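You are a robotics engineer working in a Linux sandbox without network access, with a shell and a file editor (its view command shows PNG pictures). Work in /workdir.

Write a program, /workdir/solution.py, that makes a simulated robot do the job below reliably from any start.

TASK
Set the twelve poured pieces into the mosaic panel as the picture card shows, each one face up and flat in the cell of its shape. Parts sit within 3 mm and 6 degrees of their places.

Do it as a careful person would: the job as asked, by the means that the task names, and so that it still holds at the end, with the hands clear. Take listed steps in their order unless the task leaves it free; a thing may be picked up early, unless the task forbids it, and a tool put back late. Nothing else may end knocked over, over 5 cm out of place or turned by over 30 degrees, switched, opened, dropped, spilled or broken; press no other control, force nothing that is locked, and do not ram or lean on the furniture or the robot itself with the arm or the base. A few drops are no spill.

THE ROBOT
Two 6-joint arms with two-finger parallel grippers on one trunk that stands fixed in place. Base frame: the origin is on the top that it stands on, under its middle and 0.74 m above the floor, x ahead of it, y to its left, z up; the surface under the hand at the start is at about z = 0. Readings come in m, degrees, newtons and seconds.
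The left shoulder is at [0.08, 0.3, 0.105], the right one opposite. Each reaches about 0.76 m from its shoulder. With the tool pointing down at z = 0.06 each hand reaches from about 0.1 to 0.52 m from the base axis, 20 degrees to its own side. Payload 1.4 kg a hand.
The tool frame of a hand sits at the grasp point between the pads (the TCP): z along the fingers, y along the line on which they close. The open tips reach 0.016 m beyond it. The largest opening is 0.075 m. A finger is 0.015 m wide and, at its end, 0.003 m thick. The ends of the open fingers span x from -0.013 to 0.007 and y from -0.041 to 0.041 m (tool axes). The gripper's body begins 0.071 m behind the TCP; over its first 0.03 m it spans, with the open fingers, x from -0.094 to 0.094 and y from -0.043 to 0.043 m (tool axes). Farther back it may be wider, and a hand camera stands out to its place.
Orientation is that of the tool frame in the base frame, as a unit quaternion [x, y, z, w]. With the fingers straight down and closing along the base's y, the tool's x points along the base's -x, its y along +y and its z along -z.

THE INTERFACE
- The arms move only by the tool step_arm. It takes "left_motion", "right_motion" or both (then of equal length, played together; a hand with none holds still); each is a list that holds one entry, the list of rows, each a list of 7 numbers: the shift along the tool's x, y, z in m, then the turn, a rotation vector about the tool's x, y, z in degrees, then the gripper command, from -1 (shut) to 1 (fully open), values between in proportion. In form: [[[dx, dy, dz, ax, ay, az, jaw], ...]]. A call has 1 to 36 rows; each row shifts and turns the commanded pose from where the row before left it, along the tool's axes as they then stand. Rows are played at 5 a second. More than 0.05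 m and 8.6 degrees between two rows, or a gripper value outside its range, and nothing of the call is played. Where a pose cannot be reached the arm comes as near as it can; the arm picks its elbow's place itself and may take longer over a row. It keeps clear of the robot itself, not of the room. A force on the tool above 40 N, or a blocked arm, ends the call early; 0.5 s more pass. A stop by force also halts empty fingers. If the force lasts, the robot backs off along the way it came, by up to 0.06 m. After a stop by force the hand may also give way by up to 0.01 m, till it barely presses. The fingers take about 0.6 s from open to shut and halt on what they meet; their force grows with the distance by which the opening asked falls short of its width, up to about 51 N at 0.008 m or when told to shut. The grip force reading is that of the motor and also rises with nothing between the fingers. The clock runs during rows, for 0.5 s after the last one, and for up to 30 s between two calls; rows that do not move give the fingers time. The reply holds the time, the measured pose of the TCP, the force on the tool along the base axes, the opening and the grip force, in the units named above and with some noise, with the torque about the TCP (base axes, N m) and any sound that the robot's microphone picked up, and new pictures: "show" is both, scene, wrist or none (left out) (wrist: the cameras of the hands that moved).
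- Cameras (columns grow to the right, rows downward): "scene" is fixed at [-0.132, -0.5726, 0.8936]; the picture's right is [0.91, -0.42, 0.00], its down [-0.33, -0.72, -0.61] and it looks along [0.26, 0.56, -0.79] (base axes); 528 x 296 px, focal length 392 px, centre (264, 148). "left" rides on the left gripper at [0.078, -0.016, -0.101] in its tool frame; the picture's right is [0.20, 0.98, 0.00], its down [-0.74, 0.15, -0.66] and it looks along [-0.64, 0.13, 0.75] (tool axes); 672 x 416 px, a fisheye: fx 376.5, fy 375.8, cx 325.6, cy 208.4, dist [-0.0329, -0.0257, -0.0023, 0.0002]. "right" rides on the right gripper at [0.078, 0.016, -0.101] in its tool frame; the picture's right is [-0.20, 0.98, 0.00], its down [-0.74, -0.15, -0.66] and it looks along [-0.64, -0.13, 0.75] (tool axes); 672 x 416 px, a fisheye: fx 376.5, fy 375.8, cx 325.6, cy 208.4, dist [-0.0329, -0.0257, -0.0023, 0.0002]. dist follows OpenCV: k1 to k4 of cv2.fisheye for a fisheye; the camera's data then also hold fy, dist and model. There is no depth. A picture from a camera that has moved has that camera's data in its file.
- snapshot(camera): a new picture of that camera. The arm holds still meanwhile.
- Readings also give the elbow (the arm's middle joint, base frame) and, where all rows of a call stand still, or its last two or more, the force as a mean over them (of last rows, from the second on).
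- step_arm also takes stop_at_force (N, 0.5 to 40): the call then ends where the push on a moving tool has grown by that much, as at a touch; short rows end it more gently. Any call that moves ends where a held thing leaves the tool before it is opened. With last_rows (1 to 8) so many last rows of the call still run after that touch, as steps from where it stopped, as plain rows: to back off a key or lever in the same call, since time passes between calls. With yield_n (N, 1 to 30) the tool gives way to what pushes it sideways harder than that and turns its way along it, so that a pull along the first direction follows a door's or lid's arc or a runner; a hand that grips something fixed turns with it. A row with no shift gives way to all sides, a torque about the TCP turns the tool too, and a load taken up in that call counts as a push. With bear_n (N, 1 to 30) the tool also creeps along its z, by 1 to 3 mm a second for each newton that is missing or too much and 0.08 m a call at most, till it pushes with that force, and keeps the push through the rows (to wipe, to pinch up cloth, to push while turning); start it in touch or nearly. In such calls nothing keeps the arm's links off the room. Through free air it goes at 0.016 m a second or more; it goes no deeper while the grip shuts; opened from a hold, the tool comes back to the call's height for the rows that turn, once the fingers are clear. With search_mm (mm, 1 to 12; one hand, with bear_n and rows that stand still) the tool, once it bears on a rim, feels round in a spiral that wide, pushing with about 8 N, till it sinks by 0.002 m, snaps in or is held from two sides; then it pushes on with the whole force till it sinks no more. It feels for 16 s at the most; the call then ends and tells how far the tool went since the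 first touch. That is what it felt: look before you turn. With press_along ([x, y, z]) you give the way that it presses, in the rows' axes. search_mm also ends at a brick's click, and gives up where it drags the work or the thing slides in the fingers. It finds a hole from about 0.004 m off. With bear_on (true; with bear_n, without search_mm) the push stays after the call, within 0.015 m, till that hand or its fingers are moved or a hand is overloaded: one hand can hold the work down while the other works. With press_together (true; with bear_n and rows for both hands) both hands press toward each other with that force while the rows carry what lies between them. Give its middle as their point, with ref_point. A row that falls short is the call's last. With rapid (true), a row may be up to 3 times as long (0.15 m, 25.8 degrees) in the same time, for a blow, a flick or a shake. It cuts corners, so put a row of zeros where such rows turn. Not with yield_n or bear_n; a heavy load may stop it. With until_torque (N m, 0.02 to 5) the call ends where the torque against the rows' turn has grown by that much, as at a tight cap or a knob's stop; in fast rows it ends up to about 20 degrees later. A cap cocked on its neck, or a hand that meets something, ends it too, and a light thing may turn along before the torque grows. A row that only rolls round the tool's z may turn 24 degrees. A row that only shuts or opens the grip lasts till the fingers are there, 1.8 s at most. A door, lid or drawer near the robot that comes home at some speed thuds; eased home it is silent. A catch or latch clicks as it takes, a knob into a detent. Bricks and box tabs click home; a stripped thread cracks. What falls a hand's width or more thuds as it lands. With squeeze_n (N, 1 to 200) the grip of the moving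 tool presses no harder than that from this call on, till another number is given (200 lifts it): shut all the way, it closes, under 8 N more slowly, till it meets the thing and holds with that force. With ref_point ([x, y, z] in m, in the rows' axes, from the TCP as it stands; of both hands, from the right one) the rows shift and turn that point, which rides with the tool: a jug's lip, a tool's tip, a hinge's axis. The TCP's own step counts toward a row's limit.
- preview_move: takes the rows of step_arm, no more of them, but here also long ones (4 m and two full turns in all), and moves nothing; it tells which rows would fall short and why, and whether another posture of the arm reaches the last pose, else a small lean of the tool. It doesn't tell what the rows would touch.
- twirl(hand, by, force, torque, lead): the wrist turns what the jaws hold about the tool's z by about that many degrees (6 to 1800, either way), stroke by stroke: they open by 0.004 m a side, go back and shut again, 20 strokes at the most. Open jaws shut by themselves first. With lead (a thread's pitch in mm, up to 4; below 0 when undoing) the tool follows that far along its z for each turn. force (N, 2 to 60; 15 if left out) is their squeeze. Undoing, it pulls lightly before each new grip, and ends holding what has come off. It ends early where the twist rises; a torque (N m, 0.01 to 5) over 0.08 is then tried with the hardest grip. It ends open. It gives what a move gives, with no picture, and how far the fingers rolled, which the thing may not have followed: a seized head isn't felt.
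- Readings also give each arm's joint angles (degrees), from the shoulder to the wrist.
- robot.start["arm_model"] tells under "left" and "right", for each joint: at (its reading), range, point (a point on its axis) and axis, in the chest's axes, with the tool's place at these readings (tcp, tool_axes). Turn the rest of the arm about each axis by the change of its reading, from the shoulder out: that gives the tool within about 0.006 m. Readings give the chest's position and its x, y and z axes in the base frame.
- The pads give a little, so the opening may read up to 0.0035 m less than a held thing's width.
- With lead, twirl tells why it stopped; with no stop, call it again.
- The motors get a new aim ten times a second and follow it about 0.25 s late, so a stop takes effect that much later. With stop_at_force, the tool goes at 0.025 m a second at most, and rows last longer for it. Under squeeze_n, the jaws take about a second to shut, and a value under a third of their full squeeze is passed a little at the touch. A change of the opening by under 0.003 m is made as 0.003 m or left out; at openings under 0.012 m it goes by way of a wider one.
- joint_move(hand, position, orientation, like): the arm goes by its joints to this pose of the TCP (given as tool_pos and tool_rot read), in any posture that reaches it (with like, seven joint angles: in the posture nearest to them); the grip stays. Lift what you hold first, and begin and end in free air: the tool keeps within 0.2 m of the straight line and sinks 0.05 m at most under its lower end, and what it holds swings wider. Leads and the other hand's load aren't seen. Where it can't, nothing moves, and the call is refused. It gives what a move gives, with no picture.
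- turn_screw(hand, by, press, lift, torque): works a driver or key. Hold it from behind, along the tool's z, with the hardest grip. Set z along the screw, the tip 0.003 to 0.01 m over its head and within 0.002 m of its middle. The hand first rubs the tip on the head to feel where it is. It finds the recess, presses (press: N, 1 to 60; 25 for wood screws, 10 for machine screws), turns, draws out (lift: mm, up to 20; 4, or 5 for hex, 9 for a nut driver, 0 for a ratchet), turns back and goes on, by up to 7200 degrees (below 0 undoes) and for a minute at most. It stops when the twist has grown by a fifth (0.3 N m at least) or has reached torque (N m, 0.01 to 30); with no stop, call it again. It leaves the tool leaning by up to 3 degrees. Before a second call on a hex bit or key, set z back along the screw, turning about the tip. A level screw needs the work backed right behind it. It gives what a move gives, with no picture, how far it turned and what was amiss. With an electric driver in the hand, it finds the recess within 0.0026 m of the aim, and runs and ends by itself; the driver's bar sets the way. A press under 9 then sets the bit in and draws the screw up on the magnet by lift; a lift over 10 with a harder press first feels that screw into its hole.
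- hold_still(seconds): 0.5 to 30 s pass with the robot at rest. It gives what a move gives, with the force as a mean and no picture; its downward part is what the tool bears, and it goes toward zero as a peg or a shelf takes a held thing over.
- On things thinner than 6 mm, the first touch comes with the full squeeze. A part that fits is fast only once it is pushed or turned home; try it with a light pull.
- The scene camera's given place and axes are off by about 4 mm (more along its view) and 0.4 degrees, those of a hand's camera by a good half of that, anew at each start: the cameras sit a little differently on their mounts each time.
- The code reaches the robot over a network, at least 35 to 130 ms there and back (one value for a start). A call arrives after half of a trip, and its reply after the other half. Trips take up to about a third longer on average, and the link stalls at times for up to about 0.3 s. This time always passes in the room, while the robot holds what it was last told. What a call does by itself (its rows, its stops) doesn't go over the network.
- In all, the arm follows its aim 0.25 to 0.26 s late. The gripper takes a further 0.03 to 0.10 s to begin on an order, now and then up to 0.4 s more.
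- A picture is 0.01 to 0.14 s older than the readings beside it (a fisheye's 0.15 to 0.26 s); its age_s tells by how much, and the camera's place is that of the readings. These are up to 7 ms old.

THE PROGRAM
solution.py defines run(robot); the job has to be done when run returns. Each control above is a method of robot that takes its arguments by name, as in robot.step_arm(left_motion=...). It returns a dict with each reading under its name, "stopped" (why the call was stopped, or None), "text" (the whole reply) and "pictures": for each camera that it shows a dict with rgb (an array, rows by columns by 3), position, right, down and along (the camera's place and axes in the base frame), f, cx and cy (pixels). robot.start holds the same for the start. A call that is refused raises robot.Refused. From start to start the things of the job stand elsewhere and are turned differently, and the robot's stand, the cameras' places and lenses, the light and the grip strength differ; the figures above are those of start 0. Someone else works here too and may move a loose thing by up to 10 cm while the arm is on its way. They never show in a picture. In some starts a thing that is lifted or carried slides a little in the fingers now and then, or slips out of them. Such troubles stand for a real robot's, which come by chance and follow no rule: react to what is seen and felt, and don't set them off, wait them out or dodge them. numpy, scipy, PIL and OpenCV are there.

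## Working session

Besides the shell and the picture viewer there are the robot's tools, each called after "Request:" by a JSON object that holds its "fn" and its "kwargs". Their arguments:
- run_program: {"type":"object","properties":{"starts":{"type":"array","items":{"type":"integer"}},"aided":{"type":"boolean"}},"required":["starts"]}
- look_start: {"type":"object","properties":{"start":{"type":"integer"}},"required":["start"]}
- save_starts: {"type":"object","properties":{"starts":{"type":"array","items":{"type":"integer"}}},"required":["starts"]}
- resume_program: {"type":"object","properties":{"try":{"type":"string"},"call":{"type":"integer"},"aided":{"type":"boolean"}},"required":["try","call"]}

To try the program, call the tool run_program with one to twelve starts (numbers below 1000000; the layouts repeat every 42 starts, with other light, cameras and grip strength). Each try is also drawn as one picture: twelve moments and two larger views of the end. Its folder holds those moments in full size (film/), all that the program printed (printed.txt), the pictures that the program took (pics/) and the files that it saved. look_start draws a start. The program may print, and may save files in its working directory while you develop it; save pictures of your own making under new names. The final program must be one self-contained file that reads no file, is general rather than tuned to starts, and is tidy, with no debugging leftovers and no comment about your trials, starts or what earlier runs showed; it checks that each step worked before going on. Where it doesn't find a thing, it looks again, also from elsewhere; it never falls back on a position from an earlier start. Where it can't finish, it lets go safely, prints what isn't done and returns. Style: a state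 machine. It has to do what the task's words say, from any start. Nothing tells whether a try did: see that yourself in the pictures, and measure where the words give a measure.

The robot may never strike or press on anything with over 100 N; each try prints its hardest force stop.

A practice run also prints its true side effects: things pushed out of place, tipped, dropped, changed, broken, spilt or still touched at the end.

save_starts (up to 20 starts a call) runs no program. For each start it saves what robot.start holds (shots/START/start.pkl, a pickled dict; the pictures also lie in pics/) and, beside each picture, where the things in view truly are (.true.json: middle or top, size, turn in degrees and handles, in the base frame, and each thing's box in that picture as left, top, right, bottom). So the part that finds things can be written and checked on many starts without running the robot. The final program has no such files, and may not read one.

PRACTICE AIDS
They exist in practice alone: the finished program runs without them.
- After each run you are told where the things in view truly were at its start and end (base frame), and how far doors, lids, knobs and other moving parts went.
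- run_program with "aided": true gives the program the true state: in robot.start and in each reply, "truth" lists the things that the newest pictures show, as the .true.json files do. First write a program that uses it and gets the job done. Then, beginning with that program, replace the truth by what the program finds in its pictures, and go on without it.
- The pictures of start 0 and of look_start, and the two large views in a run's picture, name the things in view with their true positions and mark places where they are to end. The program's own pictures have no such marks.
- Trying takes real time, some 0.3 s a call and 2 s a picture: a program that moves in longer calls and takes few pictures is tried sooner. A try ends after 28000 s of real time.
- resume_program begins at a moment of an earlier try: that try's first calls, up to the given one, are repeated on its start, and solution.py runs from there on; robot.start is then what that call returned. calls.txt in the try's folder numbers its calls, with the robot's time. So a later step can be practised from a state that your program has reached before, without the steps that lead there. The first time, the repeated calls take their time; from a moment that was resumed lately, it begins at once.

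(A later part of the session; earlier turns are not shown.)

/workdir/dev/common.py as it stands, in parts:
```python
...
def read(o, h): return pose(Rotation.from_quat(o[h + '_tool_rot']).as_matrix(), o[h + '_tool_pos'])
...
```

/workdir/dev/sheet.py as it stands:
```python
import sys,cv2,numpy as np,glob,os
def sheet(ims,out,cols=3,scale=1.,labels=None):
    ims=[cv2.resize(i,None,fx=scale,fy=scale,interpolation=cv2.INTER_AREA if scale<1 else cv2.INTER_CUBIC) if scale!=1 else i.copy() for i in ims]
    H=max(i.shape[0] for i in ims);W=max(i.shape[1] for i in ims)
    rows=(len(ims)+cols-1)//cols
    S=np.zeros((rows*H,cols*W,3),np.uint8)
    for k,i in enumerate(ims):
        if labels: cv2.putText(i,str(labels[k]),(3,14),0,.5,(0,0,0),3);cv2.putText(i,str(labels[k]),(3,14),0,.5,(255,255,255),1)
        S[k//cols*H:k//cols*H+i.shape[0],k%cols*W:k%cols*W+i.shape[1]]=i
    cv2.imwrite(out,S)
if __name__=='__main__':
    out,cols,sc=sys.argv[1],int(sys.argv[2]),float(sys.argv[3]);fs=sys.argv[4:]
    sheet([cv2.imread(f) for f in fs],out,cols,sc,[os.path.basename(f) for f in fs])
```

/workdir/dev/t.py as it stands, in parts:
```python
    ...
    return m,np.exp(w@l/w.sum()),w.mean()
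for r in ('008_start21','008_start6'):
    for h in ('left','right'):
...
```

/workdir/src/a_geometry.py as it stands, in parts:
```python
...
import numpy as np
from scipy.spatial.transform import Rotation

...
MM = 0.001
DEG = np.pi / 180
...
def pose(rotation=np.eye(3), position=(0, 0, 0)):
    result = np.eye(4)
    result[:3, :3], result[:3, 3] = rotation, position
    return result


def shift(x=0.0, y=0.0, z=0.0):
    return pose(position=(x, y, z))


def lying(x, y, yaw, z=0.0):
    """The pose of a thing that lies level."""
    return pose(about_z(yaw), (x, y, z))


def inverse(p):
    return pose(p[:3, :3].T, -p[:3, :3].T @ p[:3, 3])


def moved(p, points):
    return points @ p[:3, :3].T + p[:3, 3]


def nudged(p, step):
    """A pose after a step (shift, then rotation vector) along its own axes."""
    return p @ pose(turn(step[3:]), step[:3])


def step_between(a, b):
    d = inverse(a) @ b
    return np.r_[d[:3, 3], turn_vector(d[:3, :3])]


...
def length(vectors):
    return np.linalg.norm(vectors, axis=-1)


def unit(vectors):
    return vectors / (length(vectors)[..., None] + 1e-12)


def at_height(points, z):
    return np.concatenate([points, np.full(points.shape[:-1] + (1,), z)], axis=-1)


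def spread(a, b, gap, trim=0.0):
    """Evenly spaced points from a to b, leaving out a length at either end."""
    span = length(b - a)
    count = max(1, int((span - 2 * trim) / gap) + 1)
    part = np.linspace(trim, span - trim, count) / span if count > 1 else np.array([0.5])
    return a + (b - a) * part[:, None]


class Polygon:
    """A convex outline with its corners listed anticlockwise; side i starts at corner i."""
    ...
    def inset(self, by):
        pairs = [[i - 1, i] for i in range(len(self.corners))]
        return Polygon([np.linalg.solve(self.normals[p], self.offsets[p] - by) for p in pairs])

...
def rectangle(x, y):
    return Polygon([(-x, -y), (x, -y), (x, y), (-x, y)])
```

View /tmp/a.png

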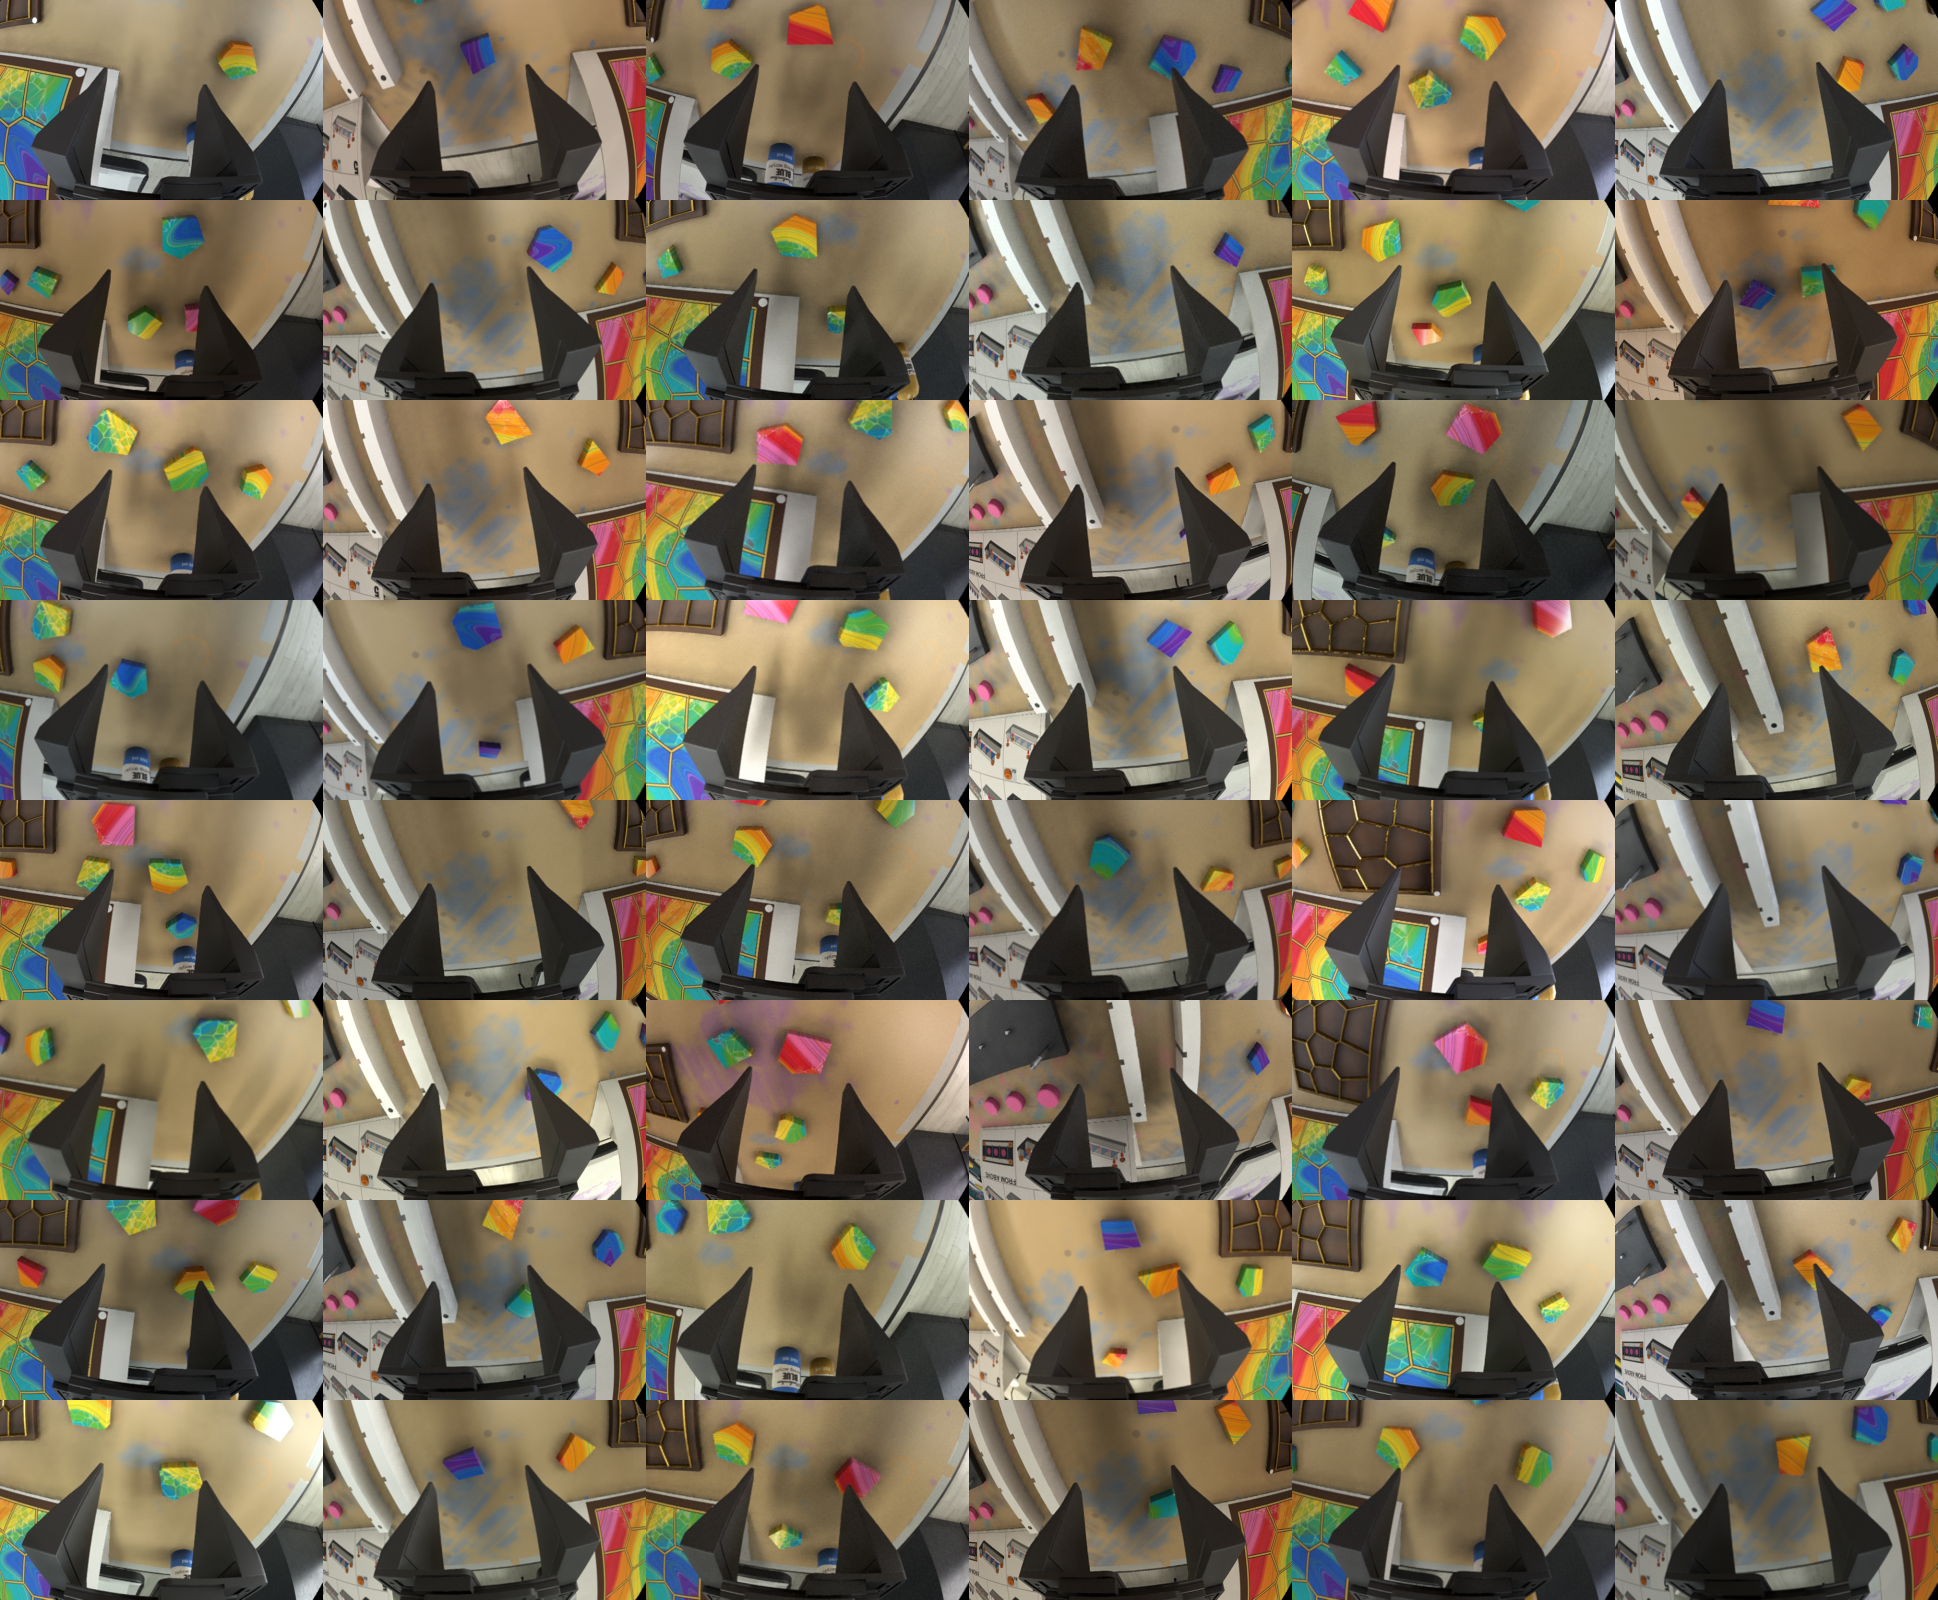

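```bash
cd /workdir/src; python - <<'E'
s=open('a_geometry.py').read()
s=s.replace("from scipy.spatial.transform import Rotation","from scipy.spatial import ConvexHull\nfrom scipy.spatial.transform import Rotation")
s=s.rstrip()+'''


class Solid:
    """A convex body: its faces, and points along its edges for finding it in a picture."""

    def __init__(self, corners, gap=1.5 * MM, trim=1.5 * MM, shortest=4 * MM):
        self.corners = np.array(corners, float)
        hull = ConvexHull(self.corners)
        self.planes = np.unique(hull.equations.round(7), axis=0)
        rows = []
        for face, plane, others in zip(hull.simplices, hull.equations, hull.neighbors):
            for k in range(3):
                left, right = plane[:3], hull.equations[others[k], :3]
                a, b = self.corners[np.delete(face, k)]
                if left @ right < 0.999 and length(b - a) > shortest:
                    along = unit(np.cross(left, right))
                    rows += [(p, along, left, right) for p in spread(a, b, gap, trim)]
        self.edges = np.array(rows).reshape(-1, 4, 3)

    def hides(self, eye, points, margin=0.0):
        """Which points lie in or behind the body for an eye; all in the body's frame."""
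        start = self.planes[:, :3] @ eye + self.planes[:, 3] - margin
        rate = (points - eye) @ self.planes[:, :3].T + 1e-12
        crossing = -start / rate
        enters = np.where(rate < 0, crossing, 0).max(1).clip(0)
        return enters < np.where(rate > 0, crossing, 1).min(1).clip(max=1)


def prism(outline, low, high, bevel=0.0):
    """The corners of an upright prism, its upper edge bevelled."""
    levels = [at_height(outline.corners, low), at_height(outline.corners, high - bevel)]
    return np.concatenate(levels + ([at_height(outline.inset(bevel).corners, high)] if bevel else []))


def contour(edges, eye):
    """The edge points, with their directions, that make up a body's outline for an eye."""
    sight = eye - edges[:, 0]
    keep = ((sight * edges[:, 2]).sum(1) > 0) & ((sight * edges[:, 3]).sum(1) <= 0)
    return edges[keep, :2]

'''
open('a_geometry.py','w').write(s)
E
cat > b_model.py <<'E'

# ---------------------------------------------------------------- the things of the job

# Where the panel's ribs meet, in mm from its middle, and the junctions round each cell.
JUNCTIONS = dict(
    A=(-100, -75), B=(-49.4, -75), C=(-13, -75), D=(53, -75), E=(100, -75), F=(100, -19.2),
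    G=(100, 41.5), H=(100, 75), I=(38, 75), J=(-3.2, 75), K=(-57.6, 75), L=(-100, 75),
    M=(-100, 26.2), N=(-100, -22.8), a=(-62.2, 34.3), b=(-46.1, 22.4), c=(-44.8, -14),
    d=(-60.9, -27.9), e=(-8.7, 36.1), f=(10.2, 15.6), g=(46.7, 19.2), h=(52.5, 29.5),
    i=(59.7, -14.2), j=(42.7, -37.6), k=(0.3, -30.8), l=(-3.7, -24.1))
CELL_RIMS = "ABdN BCklcd CDjk DEFij NdcbaM clfeb lkjigf iFGhg MaKL abeJK efghIJ hGHI".split()

THICKNESS = 16 * MM
BEVEL = 1 * MM
INSET = 2 * MM
FLOOR = 15 * MM
RIB_TOP = 21 * MM
RIB_HALF = 1.15 * MM
BOARD = rectangle(111 * MM, 86 * MM)


class Shape:
    """One piece. Its frame has the panel's axes and lies under its middle."""

    def __init__(self, rim):
        self.cell = Polygon([np.array(JUNCTIONS[name]) * MM for name in rim])
        middle = self.cell.inset(INSET).middle()
        self.seat = shift(*middle, FLOOR)
        self.outline = Polygon(self.cell.inset(INSET).corners - middle)
        self.solid = Solid(prism(self.outline, 0, THICKNESS, BEVEL))


SHAPES = [Shape(rim) for rim in CELL_RIMS]

E
cat > c_vision.py <<'E'

# ---------------------------------------------------------------- pictures

OPPONENTS = np.array([[0.71, -0.71, 0], [0.41, 0.41, -0.82], [0.35, 0.35, 0.35]], np.float32)
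VIVID, DARK, GOLD = range(3)


def sample(image, uv):
    """An image's values at any array of pixel positions."""
    flat = uv.reshape(-1, 2).astype(np.float32)
    grid = np.pad(flat, ((0, 512 - len(flat) % 512), (0, 0))).reshape(-1, 512, 2)
    values = cv2.remap(image, grid, None, cv2.INTER_LINEAR, borderMode=cv2.BORDER_REPLICATE)
    return values.reshape(-1, *image.shape[2:])[:len(flat)].reshape(uv.shape[:-1] + image.shape[2:])


def ramp(value, low, high):
    return np.clip((value - low) / (high - low), 0, 1)


class View:
    """One picture of a hand camera, with its lens and the cues drawn from its colours."""

    def __init__(self, picture):
        self.focal = np.array([picture["f"], picture["fy"]])
        self.centre = np.array([picture["cx"], picture["cy"]])
        self.lens = [*picture["dist"][::-1], 1]
        rgb = cv2.GaussianBlur(np.asarray(picture["rgb"], np.float32), (0, 0), 0.6)
        self.size = np.array(rgb.shape[1::-1])
        self.colour = rgb @ OPPONENTS.T
        red, green, blue = cv2.split(np.log(rgb + 10))
        warm, yellow = red - green, green - blue
        self.cues = cv2.merge([
            np.hypot(warm - 0.06, (warm / 2 + yellow - 0.1) * 0.8),
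            -np.maximum(np.maximum(red, green), blue),
            np.minimum(warm / 2 + yellow, 1) - np.abs(warm - 0.2).clip(0.2) + 0.2])
        self.hue = unit(self.colour[..., :2])

    def pixels(self, points):
        """Where points in the camera's frame appear."""
        radius = np.hypot(points[..., 0], points[..., 1]) + 1e-12
        angle = np.arctan2(radius, points[..., 2])
        bent = np.where(angle < 1.2, angle * np.polyval(self.lens, angle ** 2), 10)
        return points[..., :2] * (bent / radius)[..., None] * self.focal + self.centre

    def shows(self, uv, border=4):
        return ((uv > border) & (uv < self.size - 1 - border)).all(-1) & (
            length((uv - self.centre) / self.focal) < 0.92)

    def edges_near(self, uv, normals, cue, reach):
        """Offsets and strengths of the three best edges along each normal, the cue falling."""
        steps = np.arange(-reach - 2.0, reach + 2.1, 0.5)
        across = np.c_[normals[:, 1], -normals[:, 0]][:, None]
        line = uv[:, None] + normals[:, None] * steps[:, None]
        lines = np.stack([line - 1.2 * across, line, line + 1.2 * across])
        colour = sample(self.colour, lines).mean(0)
        cues = sample(self.cues, lines).mean(0)[np.arange(len(uv)), :, cue]
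        jump = length(colour[:, 5:-1] - colour[:, 1:-5])
        before, here, after = jump[:, :-2], jump[:, 1:-1], jump[:, 2:]
        strength = (here > before) * (here >= after) * ramp(here, 5, 25) * (1 + here / 200)
        strength *= 0.03 + ramp(cues[:, :-8] - cues[:, 8:], 0, 0.2)
        offsets = steps[4:-4] + 0.25 * (after - before) / np.maximum(2 * here - before - after, 1e-6)
        best = np.argsort(-strength, axis=1)[:, :3]
        return np.take_along_axis(offsets, best, 1).clip(-reach, reach), np.take_along_axis(strength, best, 1)


class Fit:
    """A body's pose in the camera's frame, got by drawing its outline onto the picture's edges.

    outline(pose) gives the visible edge points with directions, and the cue of each. The
    guess is trusted as far as doubt says: six standard deviations along the body's axes.
    """

    def __init__(self, view, guess, outline, doubt, reaches):
        self.pose, self.support, self.count = guess, 0.0, 0
        self.information = np.zeros((6, 6))
        prior = np.diag(1 / np.asarray(doubt) ** 2)
        for reach in reaches:
            edges, cue = outline(self.pose)
            uv = view.pixels(moved(self.pose, edges[:, 0]))
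            seen = view.shows(uv)
            points, along, uv, cue = edges[seen, 0], edges[seen, 1], uv[seen], cue[seen]
            self.count = len(points)
            if self.count < 12:
                self.support = 0.0
                return
            slopes = np.stack([view.pixels(moved(self.pose, points + d)) - uv for d in np.eye(3) * 1e-5], 1) / 1e-5
            tangents = unit((slopes * along[..., None]).sum(1))
            normals = np.c_[-tangents[:, 1], tangents[:, 0]]
            rates = (slopes * normals[:, None]).sum(2)
            jacobian = np.c_[rates, np.cross(points, rates)]
            offsets, strengths = view.edges_near(uv, normals, cue, reach)
            pull = prior @ step_between(guess, self.pose)
            step = np.zeros(6)
            for width in np.geomspace(reach / 2, max(0.5, reach / 6), 7):
                weights = strengths * np.exp(-0.5 * ((offsets - (jacobian @ step)[:, None]) / width) ** 2)
                weights /= weights.sum(1, keepdims=True) + 0.15
                noise = (2.5 * width) ** 2
                self.information = jacobian.T @ (jacobian * weights.sum(1)[:, None]) / noise
                step = np.linalg.solve(self.information + prior, jacobian.T @ (weights * offsets).sum(1) / noise - pull)
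            self.pose = nudged(self.pose, step)
            self.agrees = (strengths * (np.abs(offsets - (jacobian @ step)[:, None]) < 1.2)).max(1) > 0.3
            self.support = self.agrees.mean()
            self.points = points
            self.targets = (points, normals, (uv * normals).sum(1) + (weights * offsets).sum(1) / (weights.sum(1) + 1e-9), weights.sum(1), along)

E
cd ../dev; cat > lib.py <<'E'
import glob,pickle,json,sys,time
exec(compile(''.join(open(f).read() for f in sorted(glob.glob('/workdir/src/[a-z]_*.py'))),'src','exec'))
from sheet import sheet
np.set_printoptions(precision=2,suppress=True,linewidth=170)
def rd(o,h): return pose(Rotation.from_quat(o[h+'_tool_rot']).as_matrix(),o[h+'_tool_pos'])
def campose(p):
    u,_,v=np.linalg.svd(np.array([p['right'],p['down'],p['along']]).T);return pose(u@v,p['position'])
def logpics(run):
    return [(i,h,p,o) for i,(n,kw,o) in enumerate(pickle.load(open('/workdir/runs/'+run+'/log.pkl','rb'))) for h,p in o.get('pictures',{}).items() if h!='scene']
def shotpics(n=44):
    out=[]
    for s in range(n):
        o=pickle.load(open(f'/workdir/shots/{s}/start.pkl','rb'))
        for h in ('left','right'):
            o2=dict(o);o2['truth']=json.load(open(f'/workdir/shots/{s}/pics/000_{h}.true.json'))['things'];out.append((s,h,o['pictures'][h],o2))
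    return out
SZ=[(46, 48), (56, 56), (60, 40), (53, 56), (51, 58), (52, 55), (59, 52), (49, 56), (38, 45), (54, 48), (57, 55), (57, 41)]
def truth_poses(tr):
    out={}
    for t in tr:
        if 'piece' in t['name']:
            k=int(np.argmin(np.abs(np.array(SZ)-1000*np.array(t['size'][:2])).sum(1)));c=SHAPES[k].outline.corners
            out[k]=lying(*t['centre'][:2],t['yaw']*DEG,t['foot_top_z'][0])@shift(*-(c.min(0)+c.max(0))/2)
        elif 'panel' in t['name']: out['panel']=lying(*t['centre'][:2],t['yaw']*DEG)
        elif 'card' in t['name']: out['card']=lying(*t['centre'][:2],t['yaw']*DEG)
    return out
def canvas(p,s=2,g=1): return cv2.resize((255*(p['rgb'][...,::-1]/255.)**g).astype(np.uint8),None,fx=s,fy=s,interpolation=cv2.INTER_CUBIC)
def dots(im,uv,col=(0,0,255),s=2,r=1):
    for q in uv:
        if abs(q).max()<3000: cv2.circle(im,tuple(((q+.5)*s-.5).round().astype(int).tolist()),r,col,-1)
def drawfit(im,v,f,s=2,r=1):
    if f.count>=12:
        uv=v.pixels(moved(f.pose,f.points));dots(im,uv[f.agrees],(0,255,0),s,r);dots(im,uv[~f.agrees],(0,0,255),s,r)
E
cat > fing.py <<'E'
from lib import *
from scipy.optimize import least_squares
V0=np.array([[-.047,0,-.02],[-.011,0,.016],[.004,0,.016],[.004,.0025,.016],[.005,.0075,-.012],[.007,.018,-.04]])
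data=[]
for r in ('008_start21','008_start6'):
    for i,h,p,o in logpics(r):
        if o.get('tag')=='jaw' and o[h+'_opening']>.01: data.append((r+h,h,p,round(o[h+'_opening']/.01875)*.01875,inverse(rd(o,h))@campose(p)))
for s,h,p,o in shotpics(): data.append((f's{s}{h}',h,p,.075,inverse(rd(o,h))@campose(p)))
keys=sorted({d[0] for d in data})
Tm={k:inverse([d[4] for d in data if d[0]==k][0]) for k in keys}
views=[View(d[2]) for d in data]
CNT=[14,6,3,14,12]
def chain(V,op):
    out=[]
    for sg in (1,-1):
        W=(V+[0,op/2,0])*[1,sg,1]
        for a,b,n in zip(W,W[1:],CNT):
            t=(np.arange(n)+.7)/(n+.4);out+=[(a+(b-a)*x,unit(b-a)*sg) for x in t]
    return np.array(out)
V=V0.copy();T=dict(Tm)
for reach in (12,8,4,3,2):
    M=[]
    for (k,h,p,op,_),v in zip(data,views):
        E=chain(V,op);uv=v.pixels(moved(T[k],E[:,0]));t=unit(v.pixels(moved(T[k],E[:,0]+1e-4*E[:,1]))-uv);n=np.c_[-t[:,1],t[:,0]]
        off,st=v.edges_near(uv,n,np.full(len(uv),DARK),reach);M.append((n,(uv*n).sum(1)+off[:,0],st[:,0]>.5))
    free=[(0,0),(1,0),(2,0),(3,1),(4,1),(4,2),(5,1),(3,0),(4,0),(5,0)]
    def unpack(x):
        W=V0.copy()
        for f,d in zip(free,x): W[f]+=d*MM
        W[3,0]=W[2,0];W[:,1]+=x[len(free)]*MM
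        return W,{k:inverse(nudged(inverse(Tm[k]),y*[1.3*MM,1.3*MM,2*MM,.25*DEG,.25*DEG,.25*DEG])) for k,y in zip(keys,x[len(free)+1:].reshape(-1,6))}
    nf=len(free)+1
    def F(x):
        W,Ts=unpack(x);C={op:chain(W,op)[:,0] for op in {d[3] for d in data}}
        return np.concatenate([((v.pixels(moved(Ts[d[0]],C[d[3]]))*n).sum(1)-m)*ok for d,v,(n,m,ok) in zip(data,views,M)]+[x[:nf]*.3,x[nf:]*.7])
    from scipy.sparse import lil_matrix
    ns=2*sum(CNT);S=lil_matrix((ns*len(data)+nf+6*len(keys),nf+6*len(keys)));S[:ns*len(data),:nf]=1
    for i,d in enumerate(data): j=nf+6*keys.index(d[0]);S[i*ns:i*ns+ns,j:j+6]=1
    for j in range(S.shape[1]): S[ns*len(data)+j,j]=1
    x=np.zeros(S.shape[1]) if reach==12 else x
    r=least_squares(F,x,jac_sparsity=S,loss='soft_l1',f_scale=reach/4,max_nfev=15);x=r.x;V,T=unpack(x)
    print(reach,np.median(abs(r.fun[:ns*len(data)])),np.mean([m[2].mean() for m in M]),(V*1000).round(2).tolist())
tip=np.array([0,0,.016])
D=np.array([moved(inverse(Tm[k])@T[k],tip)-tip for k in keys])*1000;print(D.mean(0),D.std(0),abs(D).max(0));print(x[nf:].reshape(-1,6).std(0))
print(np.round(np.mean(r.fun[:ns*len(data)].reshape(-1,ns),0),2))
ims=[]
for i in (0,1,6,7):
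    k,h,p,op,_=data[i];im=canvas(p,2,.6);dots(im,views[i].pixels(moved(T[k],chain(V,op)[:,0])));ims.append(im[200:,100:1200])
sheet(ims,'/tmp/a.png',2,.8)
E
time python fing.py
```

```text
12 0.0 0.10282574568288855 [[-71.39, 2.3, -20.0], [-30.42, 2.3, 16.0], [3.48, 2.3, 16.0], [3.48, 1.33, 16.0], [10.67, 1.61, -7.92], [-4.26, 34.4, -40.0]]
8 0.0 0.17709968602825743 [[-72.95, 2.53, -20.0], [-38.2, 2.53, 16.0], [3.77, 2.53, 16.0], [3.77, 3.26, 16.0], [16.96, -2.03, -20.24], [-11.32, 43.93, -40.0]]
4 0.0 0.14717425431711145 [[-68.66, 2.48, -20.0], [-41.92, 2.48, 16.0], [3.71, 2.48, 16.0], [3.71, 3.26, 16.0], [17.3, -3.12, -20.0], [-7.62, 39.71, -40.0]]
3 0.0 0.14844976452119307 [[-65.65, 1.77, -20.0], [-40.57, 1.77, 16.0], [4.3, 1.77, 16.0], [4.3, 2.62, 16.0], [15.84, -3.38, -16.62], [-1.85, 32.74, -40.0]]
2 0.0 0.13854003139717425 [[-63.46, 1.44, -20.0], [-40.25, 1.44, 16.0], [4.72, 1.44, 16.0], [4.72, 2.36, 16.0], [15.29, -3.55, -15.76], [-0.74, 31.77, -40.0]]
[ 0.21  0.47 -0.26] [4.11 2.24 5.52] [15.33  6.77 19.53]
[2.22 2.12 3.13 0.83 3.71 3.37]
[ 0.05 -0.01  0.02 -0.    0.01 -0.   -0.03 -0.03  0.02 -0.    0.   -0.01  0.04  0.02 -0.01  0.01 -0.01 -0.02 -0.01 -0.01  0.    0.   -0.    0.03 -0.01 -0.01 -0.04 -0.08
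 -0.01 -0.   -0.01 -0.01 -0.02 -0.01  0.03  0.08  0.08  0.02  0.    0.    0.   -0.   -0.   -0.01  0.02 -0.   -0.03 -0.02  0.01  0.01 -0.02  0.04  0.03  0.02 -0.04  0.01
 -0.    0.02 -0.01 -0.01 -0.04 -0.03  0.02  0.05 -0.01  0.01  0.01 -0.01 -0.01  0.01  0.   -0.01  0.04  0.08 -0.05 -0.03 -0.03 -0.04 -0.03 -0.04 -0.    0.02  0.07  0.07
  0.07  0.1  -0.02 -0.    0.    0.    0.   -0.01  0.   -0.03  0.02  0.    0.02 -0.02]
real	0m17.900s
user	0m25.968s
sys	0m0.991s
```

View /tmp/a.png

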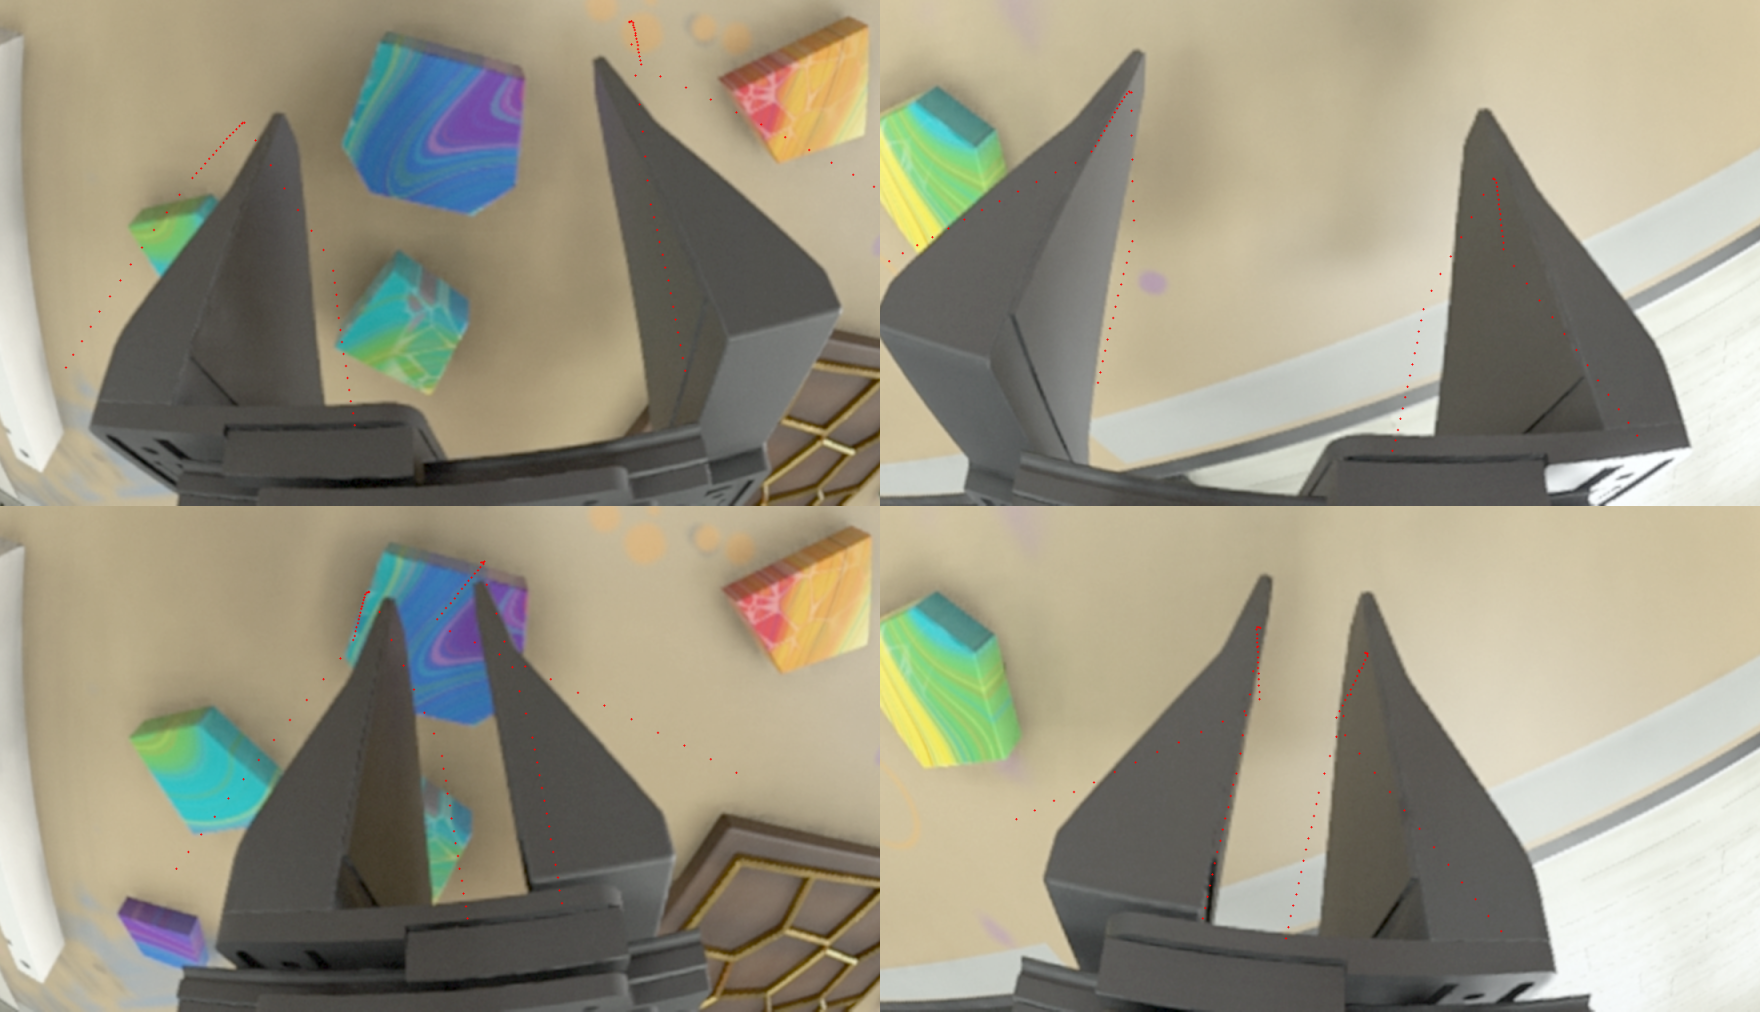

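```bash
cd /workdir/dev; sed -i 's/unit(b-a)\*sg/-unit(b-a)*sg/' fing.py; time python fing.py
```

```text
12 0.2558020375386718 0.9048273155416011 [[-32.4, 0.47, -20.0], [-7.91, 0.47, 16.0], [5.11, 0.47, 16.0], [5.11, 3.2, 16.0], [6.22, 7.53, -12.44], [6.72, 18.55, -40.0]]
8 0.17268799145938374 0.9596742543171115 [[-33.77, 0.37, -20.0], [-7.32, 0.37, 16.0], [5.34, 0.37, 16.0], [5.34, 3.1, 16.0], [6.11, 7.5, -12.09], [6.42, 18.88, -40.0]]
4 0.14886897115931674 0.9597723704866562 [[-33.8, 0.41, -20.0], [-7.22, 0.41, 16.0], [5.27, 0.41, 16.0], [5.27, 3.16, 16.0], [6.15, 7.53, -12.3], [6.48, 18.76, -40.0]]
3 0.1396785074278739 0.9567307692307693 [[-33.85, 0.45, -20.0], [-7.22, 0.45, 16.0], [5.25, 0.45, 16.0], [5.25, 3.2, 16.0], [6.15, 7.56, -12.34], [6.49, 18.76, -40.0]]
2 0.1281234717576183 0.9518249607535322 [[-33.91, 0.48, -20.0], [-7.2, 0.48, 16.0], [5.26, 0.48, 16.0], [5.26, 3.23, 16.0], [6.15, 7.6, -12.35], [6.48, 18.8, -40.0]]
[-0.44 -0.28  1.24] [2.12 1.91 3.17] [ 5.46  4.79 13.63]
[1.32 1.36 1.68 0.68 0.55 0.74]
[ 0.63  0.47  0.3   0.14  0.04 -0.08 -0.21 -0.34 -0.39 -0.28 -0.1   0.08  0.2   0.38  0.15 -0.14 -0.15 -0.13 -0.15 -0.02  0.44 -0.05 -0.05  0.06 -0.02 -0.03 -0.02 -0.01
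 -0.02 -0.03 -0.01 -0.03  0.    0.01  0.01  0.01 -0.06 -0.06 -0.01  0.   -0.02  0.   -0.01 -0.01 -0.   -0.02 -0.03 -0.02 -0.03  0.75  0.57  0.42  0.31  0.14 -0.01 -0.14
 -0.31 -0.39 -0.26 -0.11  0.06  0.2   0.37  0.09 -0.15 -0.18 -0.17 -0.07  0.01  0.4  -0.12 -0.15 -0.05 -0.06 -0.05 -0.03 -0.03 -0.01 -0.   -0.01 -0.    0.02  0.03  0.04
  0.04 -0.04 -0.03  0.04  0.03  0.02  0.01  0.04  0.01  0.02  0.01 -0.01 -0.03  0.02]
real	0m16.517s
user	0m23.320s
sys	0m1.013s
```

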